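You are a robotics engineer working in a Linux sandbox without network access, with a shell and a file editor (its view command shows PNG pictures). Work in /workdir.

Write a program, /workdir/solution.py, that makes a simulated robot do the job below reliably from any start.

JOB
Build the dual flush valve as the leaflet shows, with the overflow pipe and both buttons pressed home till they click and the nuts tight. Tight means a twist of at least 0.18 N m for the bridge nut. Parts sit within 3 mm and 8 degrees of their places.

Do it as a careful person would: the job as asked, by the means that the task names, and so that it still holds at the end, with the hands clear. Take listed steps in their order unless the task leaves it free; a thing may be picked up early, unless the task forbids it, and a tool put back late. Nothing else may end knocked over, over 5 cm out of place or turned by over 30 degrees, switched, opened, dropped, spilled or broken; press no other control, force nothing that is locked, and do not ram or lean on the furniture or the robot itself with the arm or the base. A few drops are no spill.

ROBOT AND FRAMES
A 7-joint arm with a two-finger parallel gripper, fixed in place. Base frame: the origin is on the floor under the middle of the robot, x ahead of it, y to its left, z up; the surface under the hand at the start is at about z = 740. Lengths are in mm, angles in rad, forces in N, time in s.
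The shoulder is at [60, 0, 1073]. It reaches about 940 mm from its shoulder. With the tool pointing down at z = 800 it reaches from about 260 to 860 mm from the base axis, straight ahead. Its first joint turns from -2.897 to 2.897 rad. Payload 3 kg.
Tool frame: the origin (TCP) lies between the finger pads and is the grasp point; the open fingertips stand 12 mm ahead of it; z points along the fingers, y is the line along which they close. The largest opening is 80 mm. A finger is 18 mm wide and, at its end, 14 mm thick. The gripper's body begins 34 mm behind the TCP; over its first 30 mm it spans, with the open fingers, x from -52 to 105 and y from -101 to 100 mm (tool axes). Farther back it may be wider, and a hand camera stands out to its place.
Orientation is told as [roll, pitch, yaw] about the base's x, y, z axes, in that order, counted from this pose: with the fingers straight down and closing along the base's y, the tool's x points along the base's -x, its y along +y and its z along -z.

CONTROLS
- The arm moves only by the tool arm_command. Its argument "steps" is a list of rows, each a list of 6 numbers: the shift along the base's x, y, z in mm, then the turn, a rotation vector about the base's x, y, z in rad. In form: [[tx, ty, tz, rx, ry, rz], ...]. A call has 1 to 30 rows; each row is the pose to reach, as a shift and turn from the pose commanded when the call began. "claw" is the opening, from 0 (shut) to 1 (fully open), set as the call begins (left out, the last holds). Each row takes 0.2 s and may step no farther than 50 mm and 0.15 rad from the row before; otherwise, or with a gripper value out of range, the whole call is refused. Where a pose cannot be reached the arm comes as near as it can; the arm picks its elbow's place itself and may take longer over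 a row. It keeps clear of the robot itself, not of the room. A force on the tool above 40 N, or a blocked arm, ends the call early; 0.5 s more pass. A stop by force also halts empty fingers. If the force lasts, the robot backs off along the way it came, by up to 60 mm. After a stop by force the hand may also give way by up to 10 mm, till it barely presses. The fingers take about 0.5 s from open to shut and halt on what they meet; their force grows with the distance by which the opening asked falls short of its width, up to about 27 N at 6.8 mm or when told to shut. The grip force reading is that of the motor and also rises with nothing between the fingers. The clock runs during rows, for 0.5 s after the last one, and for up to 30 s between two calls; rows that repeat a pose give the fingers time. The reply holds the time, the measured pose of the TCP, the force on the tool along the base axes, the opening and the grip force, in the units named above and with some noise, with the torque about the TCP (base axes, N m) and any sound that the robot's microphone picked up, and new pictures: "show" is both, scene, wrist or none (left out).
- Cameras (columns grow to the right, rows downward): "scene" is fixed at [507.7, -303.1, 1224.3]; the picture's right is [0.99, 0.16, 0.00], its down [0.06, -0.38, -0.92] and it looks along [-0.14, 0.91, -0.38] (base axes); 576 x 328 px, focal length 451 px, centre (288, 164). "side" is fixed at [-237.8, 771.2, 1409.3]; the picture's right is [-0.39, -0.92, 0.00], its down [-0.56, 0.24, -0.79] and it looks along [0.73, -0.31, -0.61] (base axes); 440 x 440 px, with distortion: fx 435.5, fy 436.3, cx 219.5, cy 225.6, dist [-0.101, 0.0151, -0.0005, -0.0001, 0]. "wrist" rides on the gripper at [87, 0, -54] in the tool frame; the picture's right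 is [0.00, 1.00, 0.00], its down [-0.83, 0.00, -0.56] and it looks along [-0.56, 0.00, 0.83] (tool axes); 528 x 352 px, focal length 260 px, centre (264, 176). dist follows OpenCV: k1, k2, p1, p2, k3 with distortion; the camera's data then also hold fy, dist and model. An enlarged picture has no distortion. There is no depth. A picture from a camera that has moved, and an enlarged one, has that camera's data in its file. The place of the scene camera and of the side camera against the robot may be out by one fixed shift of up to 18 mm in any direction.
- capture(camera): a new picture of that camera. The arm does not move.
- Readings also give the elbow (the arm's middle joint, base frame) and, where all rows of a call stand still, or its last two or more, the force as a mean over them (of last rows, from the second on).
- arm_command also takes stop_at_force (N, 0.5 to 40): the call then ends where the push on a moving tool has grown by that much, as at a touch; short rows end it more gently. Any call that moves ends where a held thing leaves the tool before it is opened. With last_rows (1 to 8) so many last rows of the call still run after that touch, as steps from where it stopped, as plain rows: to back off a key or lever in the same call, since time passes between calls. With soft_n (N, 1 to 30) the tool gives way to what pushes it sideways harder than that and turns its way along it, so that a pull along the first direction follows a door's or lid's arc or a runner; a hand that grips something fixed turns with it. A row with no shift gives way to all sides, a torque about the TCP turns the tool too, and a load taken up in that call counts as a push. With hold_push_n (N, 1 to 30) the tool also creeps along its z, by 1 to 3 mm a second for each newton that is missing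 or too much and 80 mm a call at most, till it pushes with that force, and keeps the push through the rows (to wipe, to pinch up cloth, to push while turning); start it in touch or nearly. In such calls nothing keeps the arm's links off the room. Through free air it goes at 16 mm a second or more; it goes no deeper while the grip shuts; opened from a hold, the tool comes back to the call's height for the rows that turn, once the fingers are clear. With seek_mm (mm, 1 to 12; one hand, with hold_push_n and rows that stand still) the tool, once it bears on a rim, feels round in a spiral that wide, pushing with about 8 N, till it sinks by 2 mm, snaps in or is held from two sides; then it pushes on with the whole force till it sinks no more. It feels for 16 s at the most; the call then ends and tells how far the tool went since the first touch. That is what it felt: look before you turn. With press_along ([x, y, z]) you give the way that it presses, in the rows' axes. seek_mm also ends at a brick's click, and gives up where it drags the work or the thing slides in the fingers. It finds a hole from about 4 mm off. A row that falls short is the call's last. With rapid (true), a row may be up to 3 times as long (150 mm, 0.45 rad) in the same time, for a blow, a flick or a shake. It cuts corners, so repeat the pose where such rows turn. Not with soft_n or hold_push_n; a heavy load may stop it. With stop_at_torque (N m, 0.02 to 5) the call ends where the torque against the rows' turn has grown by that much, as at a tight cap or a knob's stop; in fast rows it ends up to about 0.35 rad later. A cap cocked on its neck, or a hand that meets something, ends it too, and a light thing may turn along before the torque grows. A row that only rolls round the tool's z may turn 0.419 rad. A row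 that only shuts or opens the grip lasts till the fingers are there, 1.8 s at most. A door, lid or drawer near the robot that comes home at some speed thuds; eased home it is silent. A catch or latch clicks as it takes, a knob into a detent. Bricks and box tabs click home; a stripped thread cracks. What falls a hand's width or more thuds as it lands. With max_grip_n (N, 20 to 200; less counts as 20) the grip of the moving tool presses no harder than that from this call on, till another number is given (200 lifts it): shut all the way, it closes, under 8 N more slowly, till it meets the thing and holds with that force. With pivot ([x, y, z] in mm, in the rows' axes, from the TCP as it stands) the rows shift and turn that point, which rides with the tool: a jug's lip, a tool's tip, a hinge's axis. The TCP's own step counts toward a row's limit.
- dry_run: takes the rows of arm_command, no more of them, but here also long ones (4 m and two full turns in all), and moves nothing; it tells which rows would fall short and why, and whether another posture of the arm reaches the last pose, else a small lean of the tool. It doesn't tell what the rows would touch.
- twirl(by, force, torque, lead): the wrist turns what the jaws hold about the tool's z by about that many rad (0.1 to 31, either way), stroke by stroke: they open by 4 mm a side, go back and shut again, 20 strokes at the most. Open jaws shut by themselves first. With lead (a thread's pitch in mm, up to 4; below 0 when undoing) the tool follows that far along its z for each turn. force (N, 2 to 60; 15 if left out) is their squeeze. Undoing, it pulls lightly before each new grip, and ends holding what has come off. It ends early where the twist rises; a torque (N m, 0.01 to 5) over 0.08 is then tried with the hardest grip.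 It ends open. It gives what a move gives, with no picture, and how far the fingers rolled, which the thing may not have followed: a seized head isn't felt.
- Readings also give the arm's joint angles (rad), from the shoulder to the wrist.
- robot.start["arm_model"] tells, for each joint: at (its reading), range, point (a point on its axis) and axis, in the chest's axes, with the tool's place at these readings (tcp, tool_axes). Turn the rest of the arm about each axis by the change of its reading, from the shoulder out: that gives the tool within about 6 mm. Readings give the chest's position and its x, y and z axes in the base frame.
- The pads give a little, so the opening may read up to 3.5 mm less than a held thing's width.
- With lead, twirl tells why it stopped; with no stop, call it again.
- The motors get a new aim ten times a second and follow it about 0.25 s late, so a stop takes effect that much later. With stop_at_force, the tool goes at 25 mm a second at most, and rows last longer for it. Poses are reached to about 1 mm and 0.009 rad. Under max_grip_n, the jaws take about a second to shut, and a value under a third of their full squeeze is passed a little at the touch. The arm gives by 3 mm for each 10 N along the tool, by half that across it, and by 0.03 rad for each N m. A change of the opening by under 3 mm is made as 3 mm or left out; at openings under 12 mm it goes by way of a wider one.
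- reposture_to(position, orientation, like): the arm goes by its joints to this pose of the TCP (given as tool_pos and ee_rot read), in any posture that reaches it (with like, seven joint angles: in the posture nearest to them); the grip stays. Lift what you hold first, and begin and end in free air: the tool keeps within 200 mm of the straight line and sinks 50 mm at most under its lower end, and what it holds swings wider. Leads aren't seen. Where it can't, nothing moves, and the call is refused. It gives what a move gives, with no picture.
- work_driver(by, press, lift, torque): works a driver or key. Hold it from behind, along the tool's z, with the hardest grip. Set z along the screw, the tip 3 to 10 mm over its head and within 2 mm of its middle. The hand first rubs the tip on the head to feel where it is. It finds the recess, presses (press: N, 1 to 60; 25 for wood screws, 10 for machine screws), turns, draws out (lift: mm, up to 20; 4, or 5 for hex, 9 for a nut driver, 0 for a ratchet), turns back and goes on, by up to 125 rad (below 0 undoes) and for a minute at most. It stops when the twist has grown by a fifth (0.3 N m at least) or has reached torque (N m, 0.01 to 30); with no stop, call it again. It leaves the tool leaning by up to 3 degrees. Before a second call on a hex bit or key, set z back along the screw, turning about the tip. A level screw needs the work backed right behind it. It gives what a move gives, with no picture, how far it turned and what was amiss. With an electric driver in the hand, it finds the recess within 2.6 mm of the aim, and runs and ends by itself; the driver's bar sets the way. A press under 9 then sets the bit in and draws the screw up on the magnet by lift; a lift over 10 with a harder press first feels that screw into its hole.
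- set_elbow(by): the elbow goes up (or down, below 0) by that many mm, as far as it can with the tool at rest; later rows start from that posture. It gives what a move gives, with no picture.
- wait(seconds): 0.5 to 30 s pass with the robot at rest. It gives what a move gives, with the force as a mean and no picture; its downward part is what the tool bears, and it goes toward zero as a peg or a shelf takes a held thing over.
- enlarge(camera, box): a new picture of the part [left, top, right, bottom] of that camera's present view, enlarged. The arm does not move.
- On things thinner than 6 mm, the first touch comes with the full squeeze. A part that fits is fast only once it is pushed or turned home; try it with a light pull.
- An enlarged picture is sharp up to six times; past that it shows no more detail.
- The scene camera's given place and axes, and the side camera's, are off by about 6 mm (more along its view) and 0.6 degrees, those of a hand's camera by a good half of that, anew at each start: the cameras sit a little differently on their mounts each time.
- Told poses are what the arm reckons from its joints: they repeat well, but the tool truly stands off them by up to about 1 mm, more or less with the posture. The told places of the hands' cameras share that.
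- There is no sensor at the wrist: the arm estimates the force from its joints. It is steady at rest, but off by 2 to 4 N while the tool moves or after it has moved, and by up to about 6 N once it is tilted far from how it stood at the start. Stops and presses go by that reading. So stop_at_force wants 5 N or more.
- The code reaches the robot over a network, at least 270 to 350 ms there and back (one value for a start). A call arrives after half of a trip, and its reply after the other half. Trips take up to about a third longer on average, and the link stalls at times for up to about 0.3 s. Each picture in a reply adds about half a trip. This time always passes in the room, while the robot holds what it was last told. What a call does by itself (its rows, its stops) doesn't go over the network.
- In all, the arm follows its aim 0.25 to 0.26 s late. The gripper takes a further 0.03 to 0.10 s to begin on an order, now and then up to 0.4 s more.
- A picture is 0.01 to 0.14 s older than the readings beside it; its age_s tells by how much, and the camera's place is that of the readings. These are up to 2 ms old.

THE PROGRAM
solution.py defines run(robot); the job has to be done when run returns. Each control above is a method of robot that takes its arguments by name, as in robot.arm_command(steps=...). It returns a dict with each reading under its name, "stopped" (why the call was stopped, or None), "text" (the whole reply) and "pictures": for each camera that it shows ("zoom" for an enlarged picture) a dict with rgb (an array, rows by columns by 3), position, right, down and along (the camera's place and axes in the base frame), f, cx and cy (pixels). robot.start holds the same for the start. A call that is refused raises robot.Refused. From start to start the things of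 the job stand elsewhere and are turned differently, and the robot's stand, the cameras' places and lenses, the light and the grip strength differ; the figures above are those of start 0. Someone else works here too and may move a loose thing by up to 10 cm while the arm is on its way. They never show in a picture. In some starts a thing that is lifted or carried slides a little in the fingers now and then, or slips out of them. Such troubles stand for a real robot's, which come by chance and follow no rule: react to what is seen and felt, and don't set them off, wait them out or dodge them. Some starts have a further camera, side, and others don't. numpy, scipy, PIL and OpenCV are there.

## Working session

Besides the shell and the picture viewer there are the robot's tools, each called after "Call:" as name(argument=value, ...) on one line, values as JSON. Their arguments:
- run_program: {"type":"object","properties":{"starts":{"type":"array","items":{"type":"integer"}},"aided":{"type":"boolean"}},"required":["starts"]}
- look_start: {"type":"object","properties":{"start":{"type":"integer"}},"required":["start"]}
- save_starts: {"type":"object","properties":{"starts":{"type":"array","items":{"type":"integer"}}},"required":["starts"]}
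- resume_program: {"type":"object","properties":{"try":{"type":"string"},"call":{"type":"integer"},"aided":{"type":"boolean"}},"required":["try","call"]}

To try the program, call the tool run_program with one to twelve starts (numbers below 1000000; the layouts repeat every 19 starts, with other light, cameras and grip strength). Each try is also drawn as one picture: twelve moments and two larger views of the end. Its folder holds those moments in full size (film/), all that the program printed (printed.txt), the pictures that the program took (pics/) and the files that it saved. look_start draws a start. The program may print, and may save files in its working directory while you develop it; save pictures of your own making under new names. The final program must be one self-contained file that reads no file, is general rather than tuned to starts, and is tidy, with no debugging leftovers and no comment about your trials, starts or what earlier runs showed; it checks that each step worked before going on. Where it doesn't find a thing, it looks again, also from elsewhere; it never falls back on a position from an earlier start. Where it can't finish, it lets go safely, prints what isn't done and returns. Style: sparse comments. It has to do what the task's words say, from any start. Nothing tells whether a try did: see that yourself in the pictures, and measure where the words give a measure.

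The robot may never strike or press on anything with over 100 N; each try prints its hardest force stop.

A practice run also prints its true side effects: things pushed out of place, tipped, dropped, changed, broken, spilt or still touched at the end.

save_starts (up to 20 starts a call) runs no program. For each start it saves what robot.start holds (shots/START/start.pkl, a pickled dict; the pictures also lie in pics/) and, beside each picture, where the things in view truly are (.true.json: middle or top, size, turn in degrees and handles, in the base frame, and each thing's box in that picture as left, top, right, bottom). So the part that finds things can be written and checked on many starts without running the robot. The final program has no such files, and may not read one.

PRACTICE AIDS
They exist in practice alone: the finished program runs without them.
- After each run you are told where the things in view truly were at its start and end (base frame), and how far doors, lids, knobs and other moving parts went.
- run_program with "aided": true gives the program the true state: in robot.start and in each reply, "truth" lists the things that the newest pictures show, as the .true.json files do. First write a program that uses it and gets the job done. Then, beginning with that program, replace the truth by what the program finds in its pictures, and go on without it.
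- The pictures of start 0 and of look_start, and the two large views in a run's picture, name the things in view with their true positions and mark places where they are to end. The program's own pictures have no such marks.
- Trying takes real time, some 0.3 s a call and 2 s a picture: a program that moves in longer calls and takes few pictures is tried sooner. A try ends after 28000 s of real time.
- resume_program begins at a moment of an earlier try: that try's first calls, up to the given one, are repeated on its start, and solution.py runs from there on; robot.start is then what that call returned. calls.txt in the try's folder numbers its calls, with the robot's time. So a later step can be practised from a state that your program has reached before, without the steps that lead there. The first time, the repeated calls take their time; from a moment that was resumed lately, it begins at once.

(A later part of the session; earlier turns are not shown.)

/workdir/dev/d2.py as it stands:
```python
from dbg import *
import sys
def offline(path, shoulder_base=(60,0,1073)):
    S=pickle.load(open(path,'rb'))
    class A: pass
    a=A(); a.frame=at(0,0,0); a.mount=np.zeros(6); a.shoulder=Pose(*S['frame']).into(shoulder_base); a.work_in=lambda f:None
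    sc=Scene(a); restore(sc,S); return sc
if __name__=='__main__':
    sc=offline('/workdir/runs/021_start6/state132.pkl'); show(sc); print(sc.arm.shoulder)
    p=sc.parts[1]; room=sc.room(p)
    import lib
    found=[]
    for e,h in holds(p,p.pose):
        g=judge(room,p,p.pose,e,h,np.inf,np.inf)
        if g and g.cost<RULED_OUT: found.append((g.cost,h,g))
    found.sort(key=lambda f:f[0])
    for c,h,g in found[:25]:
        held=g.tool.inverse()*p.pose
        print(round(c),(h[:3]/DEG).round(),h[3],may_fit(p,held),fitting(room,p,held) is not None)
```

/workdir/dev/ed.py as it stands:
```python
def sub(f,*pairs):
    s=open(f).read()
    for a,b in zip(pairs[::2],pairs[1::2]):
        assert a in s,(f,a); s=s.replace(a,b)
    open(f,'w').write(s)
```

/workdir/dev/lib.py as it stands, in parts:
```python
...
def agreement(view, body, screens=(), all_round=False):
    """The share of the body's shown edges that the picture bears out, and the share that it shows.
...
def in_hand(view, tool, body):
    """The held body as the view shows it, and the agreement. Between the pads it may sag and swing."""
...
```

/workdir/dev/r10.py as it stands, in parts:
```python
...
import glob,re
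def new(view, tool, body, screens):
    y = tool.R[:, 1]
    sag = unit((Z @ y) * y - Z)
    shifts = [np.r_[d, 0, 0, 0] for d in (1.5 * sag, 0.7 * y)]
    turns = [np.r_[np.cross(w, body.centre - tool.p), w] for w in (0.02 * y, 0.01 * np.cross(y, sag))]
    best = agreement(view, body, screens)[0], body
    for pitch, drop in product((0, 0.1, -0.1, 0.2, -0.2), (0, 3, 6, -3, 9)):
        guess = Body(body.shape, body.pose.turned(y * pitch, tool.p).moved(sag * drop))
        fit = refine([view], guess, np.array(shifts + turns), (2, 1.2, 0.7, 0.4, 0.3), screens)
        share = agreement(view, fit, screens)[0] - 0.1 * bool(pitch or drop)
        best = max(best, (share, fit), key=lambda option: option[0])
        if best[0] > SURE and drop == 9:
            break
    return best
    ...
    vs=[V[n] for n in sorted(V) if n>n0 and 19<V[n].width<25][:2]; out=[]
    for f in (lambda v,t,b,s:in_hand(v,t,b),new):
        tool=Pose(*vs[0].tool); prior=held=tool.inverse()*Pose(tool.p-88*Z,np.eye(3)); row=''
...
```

```bash
cd /workdir/dev; export OMP_NUM_THREADS=1 OPENBLAS_NUM_THREADS=1; python - <<'E'
from ed import sub
sub('r10.py','def new(view, tool, body, screens):','def new(view, tool, body, screens, ar=False, pen=0):','best = agreement(view, body, screens)[0], body','best = agreement(view, body, screens, ar)[0], body',
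'agreement(view, fit, screens)[0] - 0.1 * bool(pitch or drop)','agreement(view, fit, screens, ar)[0] - 0.1 * bool(pitch or drop) - pen*bool(pitch)',
'(lambda v,t,b,s:in_hand(v,t,b),new)','(lambda *a:new(*a,True),lambda *a:new(*a,False,.1),lambda *a:new(*a,True,.1))')
E
(timeout 560 python r10.py 0 > /tmp/a.txt 2>&1 & timeout 560 python r10.py 1 > /tmp/b.txt 2>&1; wait); sort /tmp/a.txt /tmp/b.txt
```

```text
033_start200  0.71 [ -0.5 -0.3 -0.7] 0.65 [ -0.5 -0.3 -0.7] | 0.71 [ -0.5 -0.3 -0.7] 0.65 [ -0.5 -0.3 -0.7] | 0.71 [ -0.5 -0.3 -0.7] 0.65 [ -0.5 -0.3 -0.7] seek
033_start201  0.61 [  0.0  0.0  0.0] 0.70 [  0.5 -0.2 -0.7] | 0.61 [  0.0  0.0  0.0] 0.70 [  0.5 -0.2 -0.7] | 0.61 [  0.0  0.0  0.0] 0.70 [  0.5 -0.2 -0.7] seek
033_start202  0.59 [  0.8 -0.4  0.0] 0.58 [  0.5 -0.7  0.4] | 0.60 [  0.8 -0.4  0.0] 0.58 [  0.5 -0.7  0.4] | 0.59 [  0.8 -0.4  0.0] 0.58 [  0.5 -0.7  0.4] seek
033_start203  0.57 [ -0.9 -0.5  0.2] 0.63 [  0.1 -0.3 -0.1] | 0.60 [ -0.9 -0.5  0.2] 0.66 [  0.1 -0.3 -0.1] | 0.57 [ -0.9 -0.5  0.2] 0.63 [  0.1 -0.3 -0.1] seek
033_start204  0.46 [ -0.2  0.4  0.0] 0.67 [  0.7  0.9 -0.1] | 0.46 [  1.3  0.5 -2.9] 0.61 [  1.8  0.8 -3.1] | 0.46 [ -0.2  0.4  0.0] 0.67 [  0.7  0.9 -0.1] seek
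033_start205  0.67 [  0.3  0.1 -0.3] 0.73 [ -0.1 -0.1 -0.4] | 0.67 [  0.3  0.1 -0.3] 0.73 [ -0.1 -0.1 -0.4] | 0.67 [  0.3  0.1 -0.3] 0.73 [ -0.1 -0.1 -0.4] seek
033_start206  0.70 [  0.0  0.5 -0.6] 0.55 [  0.8  0.7 -0.1] | 0.70 [  0.0  0.5 -0.6] 0.60 [  0.8  0.7 -0.1] | 0.70 [  0.0  0.5 -0.6] 0.55 [  0.8  0.7 -0.1] 
033_start207  0.64 [  0.6  0.1  0.5] 0.62 [  1.3  0.5  1.0] | 0.64 [  0.6  0.1  0.5] 0.62 [  1.3  0.5  1.0] | 0.64 [  0.6  0.1  0.5] 0.62 [  1.3  0.5  1.0] 
033_start208  0.44 [ -7.7  0.1  6.2] 0.63 [ -5.0 -0.3  7.2] | 0.40 [  0.8  0.5  6.9] 0.53 [  0.7  0.6  7.6] | 0.40 [  0.8  0.5  6.9] 0.53 [  0.7  0.6  7.6] seek
040_start210  0.64 [ -0.7 -0.7 -0.1] 0.64 [  0.1 -0.2  0.2] | 0.69 [ -0.7 -0.7 -0.1] 0.64 [  0.1 -0.2  0.2] | 0.64 [ -0.7 -0.7 -0.1] 0.64 [  0.1 -0.2  0.2] seek
040_start229  0.51 [ -0.1 -0.7 -0.2] 0.65 [ -0.7  0.1 -1.0] | 0.51 [ -0.1 -0.7 -0.2] 0.65 [ -0.7  0.1 -1.0] | 0.51 [ -0.1 -0.7 -0.2] 0.65 [ -0.7  0.1 -1.0] seek
040_start500  0.41 [ -8.6  0.7 -0.4] 0.52 [  0.1  0.6 -0.8] | 0.41 [ -0.4  0.1  0.3] 0.49 [ -0.7  0.7  0.8] | 0.41 [ -0.4  0.1  0.3] 0.46 [ -0.7  0.7  0.8] seek
040_start501  0.72 [ -0.2  0.6 -0.1] 0.78 [  0.3  0.8 -0.1] | 0.72 [ -0.2  0.6 -0.1] 0.78 [  0.3  0.8 -0.1] | 0.72 [ -0.2  0.6 -0.1] 0.78 [  0.3  0.8 -0.1] seek
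040_start502  0.69 [ -0.3 -0.4 -0.2] 0.77 [  0.1  0.0 -0.6] | 0.69 [ -0.3 -0.4 -0.2] 0.77 [  0.1  0.0 -0.6] | 0.69 [ -0.3 -0.4 -0.2] 0.77 [  0.1  0.0 -0.6] 
040_start504  0.62 [  0.2 -1.2  0.3] 0.55 [  0.5  0.1  0.3] | 0.62 [  0.2 -1.2  0.3] 0.55 [  0.5  0.1  0.3] | 0.62 [  0.2 -1.2  0.3] 0.55 [  0.5  0.1  0.3] 
040_start505  0.71 [ -1.0  0.5 -0.2] 0.72 [  0.0 -0.0 -0.8] | 0.71 [ -1.0  0.5 -0.2] 0.72 [  0.0 -0.0 -0.8] | 0.71 [ -1.0  0.5 -0.2] 0.72 [  0.0 -0.0 -0.8] 
042_start500  0.44 [ -0.1 -0.0  0.4] 0.57 [  0.1  0.7  0.4] | 0.44 [ -0.1 -0.0  0.4] 0.57 [  0.1  0.7  0.4] | 0.44 [ -0.1 -0.0  0.4] 0.57 [  0.1  0.7  0.4] seek
042_start503  0.60 [ -9.0 -0.0 -1.1] 0.66 [ -5.5 -0.8  0.0] | 0.53 [  0.2 -0.6  0.4] 0.54 [  1.9  0.2  1.0] | 0.50 [ -9.0 -0.0 -1.1] 0.66 [ -5.5 -0.8  0.0] 
042_start506  0.55 [  0.0  0.0  0.0] 0.75 [  1.4  1.2 -0.1] | 0.55 [  0.0  0.0  0.0] 0.75 [  1.4  1.2 -0.1] | 0.55 [  0.0  0.0  0.0] 0.75 [  1.4  1.2 -0.1] seek
042_start507  0.60 [  1.4 -0.3 -3.1] 0.74 [  1.4 -0.3 -3.1] | 0.63 [  0.5 -0.3 -0.0] 0.69 [  0.5 -0.3 -0.0] | 0.60 [  1.4 -0.3 -3.1] 0.74 [  1.4 -0.3 -3.1] seek
042_start508  0.65 [ -0.0 -0.1 -0.1] 0.76 [  0.8  0.1 -0.4] | 0.65 [ -0.0 -0.1 -0.1] 0.77 [  0.8  0.1 -0.4] | 0.65 [ -0.0 -0.1 -0.1] 0.76 [  0.8  0.1 -0.4] seek
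042_start509  0.48 [  0.5  0.4 -0.0] 0.67 [  0.9 -0.2  0.4] | 0.52 [  0.5  0.4 -0.0] 0.67 [  0.9 -0.2  0.4] | 0.48 [  0.5  0.4 -0.0] 0.67 [  0.9 -0.2  0.4] 
042_start510  0.67 [ -0.4 -0.2  0.1] 0.70 [ -1.6 -0.5  0.1] | 0.67 [ -0.4 -0.2  0.1] 0.70 [ -1.6 -0.5  0.1] | 0.67 [ -0.4 -0.2  0.1] 0.70 [ -1.6 -0.5  0.1] seek
042_start511  0.76 [ -0.1 -0.4  0.2] 0.63 [ -0.6  0.4 -0.1] | 0.76 [ -0.1 -0.4  0.2] 0.63 [ -0.6  0.4 -0.1] | 0.76 [ -0.1 -0.4  0.2] 0.63 [ -0.6  0.4 -0.1] 
042_start512  0.67 [  0.4 -0.7 -0.4] 0.58 [  0.2  0.3 -0.7] | 0.67 [  0.4 -0.7 -0.4] 0.58 [  0.2  0.3 -0.7] | 0.67 [  0.4 -0.7 -0.4] 0.58 [  0.2  0.3 -0.7] seek
```

```bash
cd /workdir/dev; cat build.sh; wc -l p*.py lib.py; cmp lib.py ../solution.py && echo same; grep -n "in_hand" *.py
```

```text
cd /workdir/dev; cat p[0-9]_*.py > lib.py
    92 p0_head.py
   322 p1_shapes.py
   268 p2_vision.py
   211 p3_find.py
   213 p4_arm.py
   407 p5_plan.py
   292 p6_job.py
   335 p7_work.py
  2140 lib.py
  4280 total
same
d15.py:6:s,b=in_hand(V[121],tool,Body(SEAL,tool*held0)); held0=tool.inverse()*b.pose; print(s,held0.p,held0.axis,fitting(room,p,held0) is not None)
dbg.py:80:    wrap(lib,'in_hand',None,lambda r,v,t,b:log('  held %.2f'%r[0],(r[1].pose.p-b.pose.p)@t.R,(r[1].pose.axis-b.pose.axis)@t.R))
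lib.py:1833:def in_hand(view, tool, body):
lib.py:1983:        share, body = in_hand(arm.look(body.centre, body.shape.reach + 12), arm.tool, body)
p7_work.py:28:def in_hand(view, tool, body):
p7_work.py:178:        share, body = in_hand(arm.look(body.centre, body.shape.reach + 12), arm.tool, body)
r9.py:8:    b=Body(PIPE,Pose(tool.p-Z*88,np.eye(3))); s,fit=in_hand(v,tool,b); print(s,(fit.pose.p-b.pose.p)@tool.R)
```

```bash
cd /workdir/dev; cat p7_work.py
```

```text
TIGHT, TIGHT_ENOUGH = 0.27, 0.21
SEATED = 3.0


@dataclass
class Load:
    """What the hand holds, how it was taken, and its pose in the tool's frame."""

    part: Part
    grasp: Grasp
    held: Pose

    def raised(self, tool, z):
        """The tool's pose with the part's foot at that height."""
        return tool.moved(Z * (z - (tool * self.held).p[2]))

    def lined_up(self, tool, place):
        """The tool's pose, changed as little as may be, that holds the part straight over the place."""
        pose = tool * self.held
        fault = swing(pose.axis, Z)
        if not self.part.shape.round:
            fault += Z * np.arctan(np.tan(bearing(place.R[:, 0]) - bearing(pose.R[:, 0])))
        return tool.turned(fault, pose.p).moved(level(place.p - pose.p))


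def in_hand(view, tool, body):
    """The held body as the view shows it, and the agreement. Between the pads it may sag and swing."""
    y = tool.R[:, 1]
    sag = unit((Z @ y) * y - Z)
    shifts = [np.r_[d, 0, 0, 0] for d in (1.5 * sag, 0.7 * y)]
    turns = [np.r_[np.cross(w, body.centre - tool.p), w] for w in (0.02 * y, 0.01 * np.cross(y, sag))]
    best = -1.0, body
    for pitch, drop in product((0, 0.1, -0.1, 0.2, -0.2), (0, 3, 6, -3, 9)):
        guess = Body(body.shape, body.pose.turned(y * pitch, tool.p).moved(sag * drop))
        fit = refine([view], guess, np.array(shifts + turns), (2, 1.2, 0.7, 0.4, 0.3))
        share = agreement(view, fit)[0] - 0.1 * bool(pitch or drop)
        best = max(best, (share, fit), key=lambda option: option[0])
        if best[0] > SURE and drop == 9:
            break
    return best


class Fitter:
    def __init__(self, robot):
        self.arm = Arm(robot)
        self.scene = Scene(self.arm)
        self.load, self.setbacks = None, 0

    def build(self):
        self.scene.explore()
        for part in self.scene.parts:
            if part.shape is PIPE:
                self.look_ahead()
            self.fit(part)

    def look_ahead(self):
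        """Moves awkward parts into the open before the valve grows in their way."""
        scene = self.scene
        for k, part in enumerate(scene.parts):
            if part.fitted or part.pose is None:
                continue
            later = plan(scene.room(part, seated=scene.parts[:k]), part, part.pose)
            now = None if later and later.direct else scene.grasp_for(part)
            if now and (later is None or now.cost < later.cost - 5):
                self.attempt(self.move_aside, part)

    def fit(self, part):
        for _ in range(24):
            self.attempt(self.secure if part.fitted else self.bring, part)
            if part.done:
                self.setbacks = 0
                return
        raise Trouble(f"the {part.name} won't go home")

    def attempt(self, step, part):
        try:
            step(part)
        except Trouble as trouble:
            self.setbacks += 1
            if self.setbacks > 8:
                raise
            print(f"Setback: {trouble}.")
            self.attempt(self.recover, part)

    def recover(self, part):
        self.let_go()
        if not part.fitted:
            self.scene.survey()

    def bring(self, part):
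        """Takes the part to its place, or else to where it can be taken better."""
        scene = self.scene
        scene.locate(part)
        if part.pose is None:
            # The stand is the one place left to look.
            part.fitted = True
            raise Trouble(f"the {part.name} is nowhere to be seen")
        grasp = scene.grasp_for(part)
        if grasp is None:
            return self.nudge(part) or self.make_room(part)
        self.take(part, grasp)
        tool = fitting(scene.room(part), part, self.load.held) if grasp.direct else None
        self.set_down() if tool is None else self.put_on(tool)

    def nudge(self, part):
        """Pushes or drags the part toward the open with the shut fingertips; returns whether there was a way to."""
        arm, room, body = self.arm, self.scene.room(part), part.body
        flat = abs(body.pose.axis[2]) > 0.98 and part.shape.hi[2] < 30
        lying = abs(body.pose.axis[2]) < 0.3
        strokes = [(*best_stroke(room, body, drag), drag) for drag in {lying and part.shape is BRIDGE, lying or flat}]
        cost, poses, drag = min(strokes, key=lambda stroke: stroke[0])
        if cost >= RULED_OUT:
            return False
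        start, back = poses[0], -STANDOFF * poses[0].axis
        arm.grip(0)
        self.scene.travel(start.moved(back))
        if not arm.creep(start.moved(2 * drag * Z), 8, stride=3):
            if drag:
                arm.push(start.moved(-6 * Z), 6, stride=1)
            shift = arm.aim.p - start.p
            for pose in poses[1:]:
                if arm.creep(pose.moved(shift), 14 if drag else 8):
                    break
            spot = body.centre + arm.tool.p - start.p
            part.pose = centred(part.shape, resting(part.shape, part.pose.R, spot[None])[0], part.pose.R).pose
        arm.unload()
        arm.creep(arm.aim.moved(back))
        return True

    def make_room(self, part):
        scene = self.scene
        others = [other for other in scene.parts if other.pose is not None and not other.fitted and other is not part
                  and other.body.distance(part.body.points).min() < 110]
        for other in sorted(others, key=lambda other: norm(other.body.centre - part.body.centre))[:3]:
            if plan(scene.room(part, other), part, part.pose) and self.move_aside(other):
                return
        raise Trouble(f"the fingers can't get at the {part.name}")

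    def move_aside(self, part):
        """Returns whether the part could be taken."""
        self.scene.locate(part)
        grasp = part.pose and self.scene.grasp_for(part)
        if grasp is not None:
            self.take(part, grasp)
            self.set_down(aside=True)
        return grasp is not None

    def take(self, part, grasp):
        arm, scene = self.arm, self.scene
        arm.grip(grasp.width)
        scene.travel(grasp.before)
        views = [arm.look(part.body.centre, part.shape.reach + 12)]
        screens = scene.screens(part, views)
        body = refine(views, part.body, play((2, 2, 0.05)), (2, 1.2, 0.7, 0.5), screens)
        if belief(views, part, body, screens) < 0.3:
            raise Trouble(f"the {part.name} isn't where it was")
        grasp.tool = grasp.tool.moved(body.centre - part.body.centre)
        part.pose = body.pose
        arm.creep(grasp.tool, 8, stride=3)
        if norm(arm.tool.p - grasp.tool.p) > 3:
            raise Trouble(f"the fingers met something by the {part.name}")
        arm.grip(0)
        if abs(arm.width - grasp.girth + 1) > 3.5:
            raise Trouble(f"the fingers missed the {part.name}")
        self.load = Load(part, grasp, squared(part, arm.tool.inverse() * part.pose, grasp.girth))
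        if arm.creep(arm.aim.moved(LIFT * Z), 25):
            raise Trouble(f"the {part.name} didn't come along")
        self.sight_load()

    def holding(self):
        return self.load is not None and abs(self.arm.width - self.load.grasp.girth + 1) < 4

    def sight_load(self):
        arm, load = self.arm, self.load
        body = Body(load.part.shape, arm.tool * load.held)
        share, body = in_hand(arm.look(body.centre, body.shape.reach + 12), arm.tool, body)
        if share < 0.3 or not self.holding():
            raise Trouble(f"the {load.part.name} isn't in the fingers as it was")
        load.held = arm.tool.inverse() * body.pose

    def sight_place(self, part):
        """Where the part has to go, as seen from above it."""
        arm = self.arm
        carried = [Body(part.shape, arm.tool * self.load.held)] if self.load else []
        self.scene.track_stand([arm.look()], self.scene.fitted() + carried, False)
        if part.onto is None:
            return part.place
        view = arm.look(level(part.place.p) + Z * part.tip, 40)
        screens = self.scene.fitted(part.onto) + carried
        seen = refine([view], part.onto.body, play((0.3, 0.3, 0.05), yaw=0.003), (1.5, 1.0, 0.6, 0.4), screens)
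        return seen.pose * part.onto.seat.inverse() * part.seat

    def set_down(self, aside=False):
        load = self.load
        way = setting_down(self.scene.room(load.part), load.part, load.held, load.grasp.girth, aside)
        if way is None:
            raise Trouble(f"there is no place for the {load.part.name}")
        self.put_down(way[0])
        load.part.pose = way[1]

    def put_down(self, tool):
        arm, load = self.arm, self.load
        self.scene.travel(tool.moved(20 * Z), load.part, load.held)
        arm.creep(tool.moved(-1.5 * Z), 6, stride=2)
        arm.unload()
        self.let_go(put_back=False)

    def let_go(self, put_back=True):
        """Opens the hand, after putting back what it still holds, and draws it clear."""
        arm, load = self.arm, self.load
        arm.pause()
        if put_back and load and not load.part.fitted:
            if self.holding():
                with suppress(Trouble):
                    return self.put_down(load.grasp.tool)
            load.part.fitted = norm(level((arm.tool * load.held).p - load.part.place.p)) < 15
        self.load = None
        if arm.shut:
            arm.grip(arm.width + 9)
        room, rise = self.scene.room(load and load.part), (arm.aim.moved(z * Z) for z in range(10, 41, 10))
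        arm.creep([arm.aim, *takewhile(lambda pose: room.gap(pose, arm.width) > 0, rise)][-1])

    def put_on(self, tool):
        arm, load = self.arm, self.load
        part, clicks = load.part, arm.clicks
        for _ in range(3):
            self.scene.travel(load.raised(tool, part.tip + HOVER), part, load.held)
            self.sight_load()
            tool = load.lined_up(tool, self.sight_place(part))
            if self.enter(tool):
                break
        else:
            self.scene.travel(load.raised(tool, part.tip + HOVER), part, load.held)
            raise Trouble(f"the {part.name} doesn't go on")
        part.fitted, part.lift = True, part.proud
        # A short part has led the hand to where it goes in; a tall one has rather leant over.
        goal = arm.aim.moved(Z * min(0, tool.p[2] - arm.aim.p[2]) + level(tool.p - arm.aim.p) * part.grip / 100)
        if part.clicks:
            arm.push(goal.moved(-3 * Z), 27, till_click=True)
        elif part.shape is TUBE:
            arm.push(goal.moved(-2 * Z), 33)
        elif part.shape is not NUT:
            arm.push(goal, MOST_PUSH if part.shape is SEAL else 7)
        part.locked = part.clicks and arm.clicks > clicks
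        if part.shape is SEAL:
            part.lift = (arm.tool * load.held).p[2] - part.seat.p[2]
        arm.unload()
        self.let_go()

    def enter(self, tool):
        """Starts the part on its guide; returns whether it is on."""
        arm, load = self.arm, self.load
        part = load.part
        goal = load.raised(tool, max(part.tip - 12, part.seat.p[2] + part.proud))
        force = 30 if part.shape is SEAL else 7
        arm.reach(load.raised(tool, part.tip + 4))
        if self.holding():
            arm.push(goal, force)
        if self.holding() and arm.tool.p[2] > goal.p[2] + 2.5:
            arm.unload()
            arm.seek(force)
        if not self.holding():
            raise Trouble(f"the {part.name} has left the fingers")
        return arm.tool.p[2] < goal.p[2] + 2.5

    def secure(self, part):
        """Looks at the part on the stand, and does what is still needed."""
        body = self.scene.find_on_stand(part)
        if body is None:
            part.fitted, part.pose = False, None
            raise Trouble(f"the {part.name} isn't on the stand")
        part.lift = body.pose.p[2] - part.seat.p[2]
        started = body.pose.p[2] < part.tip - 3 and angle(body.pose.axis, Z) < 8 * DEG
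        needs_lock = part.clicks or part.shape is NUT
        if started and (part.shape is SEAL or part.lift < SEATED and part.locked == needs_lock):
            part.done = True
            part.lift = 0.0
        elif started and part.shape is NUT:
            self.tighten(part)
        elif started and (part.clicks or part.shape is TUBE):
            self.press(part)
        else:
            part.fitted, part.pose = False, body.pose

    def hover_over(self, part, height, width):
        """Brings the empty hand over the fitted part; returns the tool's pose for that height above its foot."""
        arm, scene = self.arm, self.scene
        tool = from_above(scene.room(part), part.place.p + Z * height, width)
        arm.grip(width)
        scene.travel(tool.moved(Z * (part.lift + 35)))
        return tool.moved(level(self.sight_place(part).p - tool.p) + Z * part.lift)

    def press(self, part):
        """Presses the part home with the shut fingertips."""
        arm, clicks = self.arm, self.arm.clicks
        tool = self.hover_over(part, part.shape.hi[2] + 12, 0)
        arm.reach(tool.moved(5 * Z))
        there = arm.push(tool.moved(-Z * (part.lift + 3)), MOST_PUSH, stride=2, till_click=True)
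        part.locked = part.clicks and (arm.clicks > clicks or not there and part.lift < 1.8)
        arm.move(tool.moved(35 * Z))

    def tighten(self, part):
        arm = self.arm
        tool = self.hover_over(part, part.grip + 2, part.girth + 12)
        arm.reach(tool.moved(16 * Z))
        arm.creep(tool, 8, stride=3)
        if norm(arm.tool.p - tool.p) > 3:
            raise Trouble(f"the fingers met something by the {part.name}")
        if part.locked:
            # It has seized above the bridge: undo it and start it again.
            arm.twirl(-5, TIGHT)
            part.locked = False
        down = part.seat.p[2] + part.grip + 3.5
        stops, misses = 0, 0
        while stops < 2 and misses < 8 and arm.tool.p[2] > down - 5:
            # A weak grip may slip short of the full torque.
            by = 2.5 if stops or misses > 3 else 6 if arm.tool.p[2] < down else 20
            tight = arm.twirl(by, TIGHT if misses < 4 else TIGHT_ENOUGH)
            stops, misses = stops + tight, misses + (not tight)
        part.locked = stops > 0
        arm.creep(arm.aim.moved(40 * Z))


def run(robot):
    fitter = Fitter(robot)
    try:
        fitter.build()
    except (Trouble, robot.Refused) as trouble:
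        print(f"Stopped: {trouble}.")
        with suppress(Trouble, robot.Refused):
            fitter.let_go()
    undone = [part.name for part in fitter.scene.parts if not part.done]
    print(f"Not in place: {', '.join(undone)}." if undone else "The valve is built.")
```

```bash
cd /workdir/dev; cat r10.py
```

```text
from d2 import *
import glob,re
def new(view, tool, body, screens, ar=False, pen=0):
    y = tool.R[:, 1]
    sag = unit((Z @ y) * y - Z)
    shifts = [np.r_[d, 0, 0, 0] for d in (1.5 * sag, 0.7 * y)]
    turns = [np.r_[np.cross(w, body.centre - tool.p), w] for w in (0.02 * y, 0.01 * np.cross(y, sag))]
    best = agreement(view, body, screens, ar)[0], body
    for pitch, drop in product((0, 0.1, -0.1, 0.2, -0.2), (0, 3, 6, -3, 9)):
        guess = Body(body.shape, body.pose.turned(y * pitch, tool.p).moved(sag * drop))
        fit = refine([view], guess, np.array(shifts + turns), (2, 1.2, 0.7, 0.4, 0.3), screens)
        share = agreement(view, fit, screens, ar)[0] - 0.1 * bool(pitch or drop) - pen*bool(pitch)
        best = max(best, (share, fit), key=lambda option: option[0])
        if best[0] > SURE and drop == 9:
            break
    return best
for run in sorted(glob.glob('/workdir/runs/033_*')+glob.glob('/workdir/runs/04[02]_*'))[int(sys.argv[1])::2]:
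    T=open(run+'/log.txt').read(); m=re.search(r'== bring overflow pipe #(\d+)(.*?)== ',T,re.S)
    if not m or 'lean0 pitch0' not in m[2] or m[2].count('held 0')<2: continue
    n0=int(m[1]); V=views_of(run); sc=offline(run+'/state%d.pkl'%n0)
    vs=[V[n] for n in sorted(V) if n>n0 and 19<V[n].width<25][:2]; out=[]
    for f in (lambda *a:new(*a,True),lambda *a:new(*a,False,.1),lambda *a:new(*a,True,.1)):
        tool=Pose(*vs[0].tool); prior=held=tool.inverse()*Pose(tool.p-88*Z,np.eye(3)); row=''
        for v in vs:
            tool=Pose(*v.tool); s,b=f(v,tool,Body(PIPE,tool*held),sc.fitted()); held=tool.inverse()*b.pose
            row+=' %.2f [%5.1f %4.1f %4.1f]'%(s,*(held.p-prior.p))
        out.append(row)
    print(run[-12:],' |'.join(out),'seek' if 'seek' in m[2] else '',flush=True)
```

```bash
cd /workdir/dev; cat p0_head.py p2_vision.py
```

```text
"""Builds the dual flush valve. Lengths are in mm, angles in rad, forces in N."""
from contextlib import suppress
from dataclasses import dataclass
from functools import cache
from itertools import groupby, product, takewhile

import cv2
import numpy as np
from scipy.spatial.transform import Rotation

X, Y, Z = np.eye(3)
DEG = np.pi / 180


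def vec(*v):
    return np.array(v, float)


def norm(v):
    return float(np.linalg.norm(v))


def unit(v):
    return v / max(norm(v), 1e-9)


def turn(w):
    return cv2.Rodrigues(np.asarray(w, float))[0]


def turn_of(R):
    return Rotation.from_matrix(R).as_rotvec()


def angle(a, b):
    return float(np.arctan2(norm(np.cross(a, b)), a @ b))


def swing(a, b):
    """The shortest turn that takes direction a to direction b."""
    n = np.cross(a, b)
    if norm(n) < 1e-8:
        n = np.cross(a, X if abs(a[0]) < 0.9 else Y)
    return unit(n) * angle(a, b)


def level(v):
    return v * vec(1, 1, 0)


def heading(a):
    return vec(np.cos(a), np.sin(a), 0)


def grid(half, step, e1=X, e2=Y):
    t = np.arange(-int(half / step), int(half / step) + 1) * step
    return (t[:, None, None] * e1 + t[None, :, None] * e2).reshape(-1, 3)


@dataclass
class Pose:
    p: np.ndarray
    R: np.ndarray

    def out(self, P):
        return np.asarray(P, float) @ self.R.T + self.p

    def into(self, P):
        return (np.asarray(P, float) - self.p) @ self.R

    def __mul__(self, other):
        return Pose(self.out(other.p), self.R @ other.R)

    def inverse(self):
        return Pose(-self.p @ self.R, self.R.T)

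    def moved(self, d):
        return Pose(self.p + d, self.R)

    def turned(self, w, about):
        T = turn(w)
        return Pose(about + T @ (self.p - about), T @ self.R)

    @property
    def axis(self):
        return self.R[:, 2]


def at(x, y, z, yaw=0.0):
    return Pose(vec(x, y, z), turn(Z * yaw))




# ---------------------------------------------------------------- vision

BINS = 8
CAMERA_PLAY = vec(4, 4, 4, 0.006, 0.006, 0.006)


class View:
    """A picture of the hand camera in a frame; mount is the estimated error of the camera's told place."""

    def __init__(self, picture, frame, mount, blind=()):
        self.rgb = picture["rgb"]
        self.size = np.array(self.rgb.shape[1::-1])
        self.f = picture["f"]
        self.c = vec(picture["cx"], picture["cy"]) - 0.5
        u, _, vt = np.linalg.svd(np.array([picture[k] for k in ("right", "down", "along")]))
        self.told = picture["position"], u @ vt
        self.work_in(frame, mount)
        self.free = np.ones(self.rgb.shape[:2], np.uint8)
        for corners in blind:
            cv2.fillConvexPoly(self.free, cv2.convexHull(self.pixel(corners).astype(np.int32)), 0)
        self.cache = {}

    def work_in(self, frame, mount):
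        self.told = frame.into(self.told[0]), self.told[1] @ frame.R
        self.set_mount(mount)

    def set_mount(self, mount):
        self.eye = self.told[0] + mount[:3] @ self.told[1]
        self.axes = turn(mount[3:]).T @ self.told[1]

    def pixel(self, P):
        q = (P - self.eye) @ self.axes.T
        return self.f * q[..., :2] / np.maximum(q[..., 2:], 1) + self.c

    def on_plane(self, uv, z):
        ray = np.append((uv - self.c) / self.f, 1) @ self.axes
        return self.eye + ray * (z - self.eye[2]) / min(ray[2], -1e-3)

    def scale(self, P):
        return self.f / max((P - self.eye) @ self.axes[2], 1)

    def shows(self, P, margin=2):
        uv = self.pixel(P)
        ok = ((uv > margin) & (uv < self.size - 1 - margin)).all(-1)
        j, i = np.clip(uv, 0, self.size - 1).astype(int).T
        return ok & (self.free[i, j] > 0)

    def outline(self, body):
        P, T, weight = body.edges(self.eye)
        uv = self.pixel(P)
        t = self.pixel(P + 0.1 * T) - uv
        t /= np.linalg.norm(t, axis=1)[:, None] + 1e-9
        return P, uv, np.c_[-t[:, 1], t[:, 0]], weight

    def slopes(self, shrink=1.0):
        image = self.rgb.astype(np.float32)
        if shrink > 1:
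            image = cv2.resize(image, None, fx=1 / shrink, fy=1 / shrink, interpolation=cv2.INTER_AREA)
        image = cv2.GaussianBlur(image, (0, 0), 0.9 if shrink < 1.5 else 0.7)
        return cv2.Sobel(image, -1, 1, 0) / 8, cv2.Sobel(image, -1, 0, 1) / 8

    def responses(self, shrink):
        """For each direction, how near each pixel is to an edge that faces that way, from 0 to 255."""
        if ("responses", shrink) not in self.cache:
            gx, gy = self.slopes(shrink)
            xx, yy, xy = (gx * gx).sum(2), (gy * gy).sum(2), (gx * gy).sum(2)
            way = 0.5 * np.arctan2(2 * xy, xx - yy)
            size = np.sqrt(np.hypot(xx - yy, 2 * xy))
            v, u = np.indices(size.shape, np.float32)
            du, dv = np.cos(way), np.sin(way)
            sides = [cv2.remap(size, u + k * du, v + k * dv, cv2.INTER_LINEAR,
                               borderMode=cv2.BORDER_REPLICATE) for k in (-1, 1, -3, 3)]
            crest = (size >= sides[0]) & (size >= sides[1])
            sharp = (size - 0.8 * np.minimum(sides[2], sides[3]) - 2 * np.median(size)).clip(0)
            strength = crest * sharp / (sharp + 3)
            maps = []
            for k in range(BINS):
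                m = (strength * np.cos(way - k * np.pi / BINS) ** 8).astype(np.float32)
                near = cv2.dilate(m, np.ones((3, 3)))
                maps.append(packed(np.maximum.reduce([m, 0.8 * near, 0.35 * cv2.dilate(near, np.ones((3, 3)))])))
            self.cache["responses", shrink] = np.array(maps)
        return self.cache["responses", shrink]

    def match(self, uv, normals, span):
        """Offsets along the normals to the likeliest edges, and their strengths."""
        s = np.arange(-span - 1, span + 2)
        xy = (uv[:, None] + s[:, None] * normals[:, None]).astype(np.float32)
        if "slopes" not in self.cache:
            self.cache["slopes"] = [np.rint(128 * g).astype(np.int16) for g in self.slopes()]
        gx, gy = (cv2.remap(g, xy[..., 0], xy[..., 1], cv2.INTER_LINEAR) / 128 for g in self.cache["slopes"])
        nx, ny = normals[:, None, :1], normals[:, None, 1:]
        across = np.linalg.norm(gx * nx + gy * ny, axis=2)
        along = np.linalg.norm(gy * nx - gx * ny, axis=2)
        m = across[:, 1:-1]
        peak = (m >= across[:, :-2]) & (m >= across[:, 2:]) & (m > 2.5 * along[:, 1:-1]) & (m > 2.5)
        merit = peak * m / (m + 10) * np.exp(-0.5 * (s[1:-1] / (0.6 * span)) ** 2)
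        i, k = np.arange(len(uv)), merit.argmax(1)
        a, b, c = across[i, k], across[i, k + 1], across[i, k + 2]
        offset = s[k + 1] + np.clip(0.5 * (a - c) / np.minimum(a - 2 * b + c, -1e-3), -0.5, 0.5)
        return offset, (merit[i, k] > 0) * b / (b + 8)


def packed(shares):
    return np.rint(255 * shares).astype(np.uint8)


def gather(maps, layer, uv, shifts):
    """The maps' values at each point under each shift; 0 outside."""
    h, w = maps.shape[1:]
    uv, shifts = np.rint(uv).astype(np.int32), np.rint(shifts).astype(np.int32)
    u, v = uv[:, 0] + shifts[:, :1], uv[:, 1] + shifts[:, 1:]
    inside = (u >= 0) & (u < w) & (v >= 0) & (v < h)
    return maps.take(layer * (h * w) + v * w + u, mode="clip") * inside


def unhidden(view, P, screens):
    ok = view.shows(P)
    for screen in screens:
        if ok.any():
            ok[ok] = ~screen.hides(P[ok], view.eye)
    return ok


def edge_scores(view, body, shifts, tolerance, screens=None):
    """How well the body's edges lie on the picture's, for each shift of the body."""
    centre = body.centre
    shrink = 2 ** max(0.0, round(2 * np.log2(tolerance * view.scale(centre))) / 2)
    P, uv, normals, weight = view.outline(body)
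    if screens is not None:
        weight = weight * unhidden(view, P, screens)
    layer = np.rint(np.arctan2(normals[:, 1], normals[:, 0]) * BINS / np.pi).astype(np.int32) % BINS
    moves = view.pixel(centre + shifts) - view.pixel(centre)
    values = gather(view.responses(shrink), layer, (uv + 0.5) / shrink - 0.5, moves / shrink)
    return values @ (weight / (weight.sum() + 2) / 255).astype(np.float32)


def refine(views, body, play, spans=(1.5, 1.0, 0.7, 0.5), screens=(), mount=None, guesses=None):
    """Draws the body onto the pictures' edges. play: rows of the shifts and turns that it may make
    (one sigma each). With mount, that is fitted too. guesses: where each view shows the body."""
    n = len(play)
    sigma = np.r_[np.ones(n), CAMERA_PLAY if mount is not None else []]
    x = np.r_[np.zeros(n), mount if mount is not None else []]
    start = body

    def apply():
        move = x[:n] @ play
        if mount is not None:
            for view in views:
                view.set_mount(x[n:])
        return Body(start.shape, start.pose.turned(move[3:], start.centre).moved(move[:3]))

    for span in spans:
        terms = []
        for k, view in enumerate(views):
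            P, uv, normals, weight = view.outline(body)
            ok = unhidden(view, P, screens)
            if ok.sum() < 5:
                continue
            P, uv, normals, weight = P[ok], uv[ok], normals[ok], weight[ok]
            pixels = max(2, round(span * view.scale(body.centre)))
            if guesses is not None:
                offset = normals @ (guesses[k] - view.pixel(body.centre))
            else:
                offset, strength = view.match(uv, normals, pixels)
                weight = weight * strength
            terms.append((view, body.pose.into(P), uv + offset[:, None] * normals, normals, weight, pixels / 4))
        for _ in range(4):
            H, g = np.diag(sigma ** -2), -x / sigma ** 2
            for view, local, target, normals, weight, soft in terms:
                P = body.pose.out(local)
                q = (P - view.eye) @ view.axes.T
                error = ((target - view.pixel(P)) * normals).sum(1)
                a = np.c_[normals, -(normals * q[:, :2]).sum(1) / q[:, 2]] * view.f / q[:, 2:]
                pull = a @ view.axes
                J = np.c_[pull, np.cross(P - body.centre, pull)] @ play.T
                if mount is not None:
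                    J = np.c_[J, -a, -np.cross(q, a)]
                w = weight / (1 + (error / soft) ** 2) / (4 * soft ** 2)
                H, g = H + J.T @ (J * w[:, None]), g + J.T @ (w * error)
            x = x + np.linalg.solve(H, g)
            body = apply()
    if mount is not None:
        mount[:] = x[n:]
    return body


def play(shift=(0, 0, 0), tilt=0.0, yaw=0.0):
    rows = np.diag(np.r_[shift, tilt, tilt, yaw])
    return rows[rows.any(1)]


def agreement(view, body, screens=(), all_round=False):
    """The share of the body's shown edges that the picture bears out, and the share that it shows.
    With all_round, edges that all run one way count for little."""
    P, uv, normals, weight = view.outline(body)
    ok = unhidden(view, P, screens)
    if ok.sum() < 5:
        return 0.0, 0.0
    normals, shown = normals[ok], weight[ok]
    limit = max(1.0, 0.4 * view.scale(body.centre))
    offset, strength = view.match(uv[ok], normals, int(limit + 1.5))
    good = shown * np.minimum(2.5 * strength, 1) * (abs(offset) < limit)
    share = good.sum() / shown.sum()
    if all_round:
        borne, whole = (abs(np.linalg.det(normals.T * w @ normals)) for w in (good, shown))
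        share = min(share, 1.1 * np.sqrt(borne / (whole + 1e-6)))
    return float(share), float(shown.sum() / weight.sum())


def find_stand(view, height):
    """The stand's rough pose: its dark base and white seat propose places, its edges decide."""
    cell, half = 2.5, 36
    t = np.arange(-240, 240) * cell
    P = view.on_plane(view.size * vec(0.5, 0.35), height + BASE_TOP) + t[None, :, None] * X + t[:, None, None] * Y
    uv = view.pixel(P).astype(np.float32)
    grey = cv2.remap(cv2.cvtColor(view.rgb, cv2.COLOR_RGB2GRAY), uv[..., 0], uv[..., 1], cv2.INTER_LINEAR)
    Q = grid(half * cell, cell, Y, X).reshape(2 * half + 1, 2 * half + 1, 3)
    proposals = []
    for yaw in np.arange(0, 180, 5) * DEG:
        x, y, _ = np.moveaxis(Q @ turn(Z * yaw), -1, 0)
        pattern = np.where((abs(x) < 80) & (abs(y) < 60), 60, 150)
        pattern[(np.hypot(x, y) < 34) | (np.hypot(abs(x) - POST_X, y) < 11)] = 210
        likeness = cv2.matchTemplate(grey, pattern.astype(np.uint8), cv2.TM_CCOEFF_NORMED)
        for _ in range(2):
            _, score, _, (j, i) = cv2.minMaxLoc(likeness)
            proposals.append((score, P[i + half, j + half] - Z * BASE_TOP, yaw))
            cv2.circle(likeness, (j, i), half, 0, -1)
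    best = 0.0, None
    shifts = grid(14, 2)
    for _, p, yaw in sorted(proposals, key=lambda c: -c[0])[:12]:
        for flip in (0, np.pi):
            stand = Body(WHOLE_STAND, Pose(p, turn(Z * (yaw + flip))))
            scores = edge_scores(view, stand, shifts, 2.5)
            if scores.max() > best[0]:
                best = scores.max(), stand.pose.moved(shifts[scores.argmax()])
    return best


JIG_PLAY = play((10, 10, 6), yaw=0.1)


def calibrate(views, jig, mount):
    """Fits the stand and the camera's mount together; returns the stand's pose and the agreement."""
    stand = Body(STAND, jig)
    for half, step in ((20, 2.0), (6, 1.0)):
        guesses = []
        for view in views:
            shifts = grid(half, step, *view.axes[:2])
            best = shifts[edge_scores(view, stand, shifts, step).argmax()]
            guesses.append(view.pixel(stand.centre + best))
        stand = refine(views, stand, JIG_PLAY, (8,), mount=mount, guesses=guesses)
        stand = refine(views, stand, JIG_PLAY, (3, 2, 1.2), mount=mount)
    stand = refine(views, stand, JIG_PLAY, (1, 0.7, 0.7), mount=mount)
    return stand.pose, min(agreement(view, stand)[0] for view in views)


TILES = (0, 0, 264, 176), (264, 0, 528, 176), (0, 110, 264, 286), (264, 110, 528, 286)


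def stitched(whole, tiles):
    """One picture from the doubled tiles, each brought to the exposure of the whole."""
    rgb = np.zeros((2 * TILES[-1][3], 2 * TILES[-1][2], 3), np.uint8)
    for (left, top, right, bottom), tile in zip(TILES, tiles):
        gain = whole["rgb"][top:bottom, left:right].mean((0, 1)) / tile["rgb"].mean((0, 1))
        rgb[2 * top:2 * bottom, 2 * left:2 * right] = (tile["rgb"] * gain).clip(0, 255)
    return dict(tiles[0], rgb=rgb)
```

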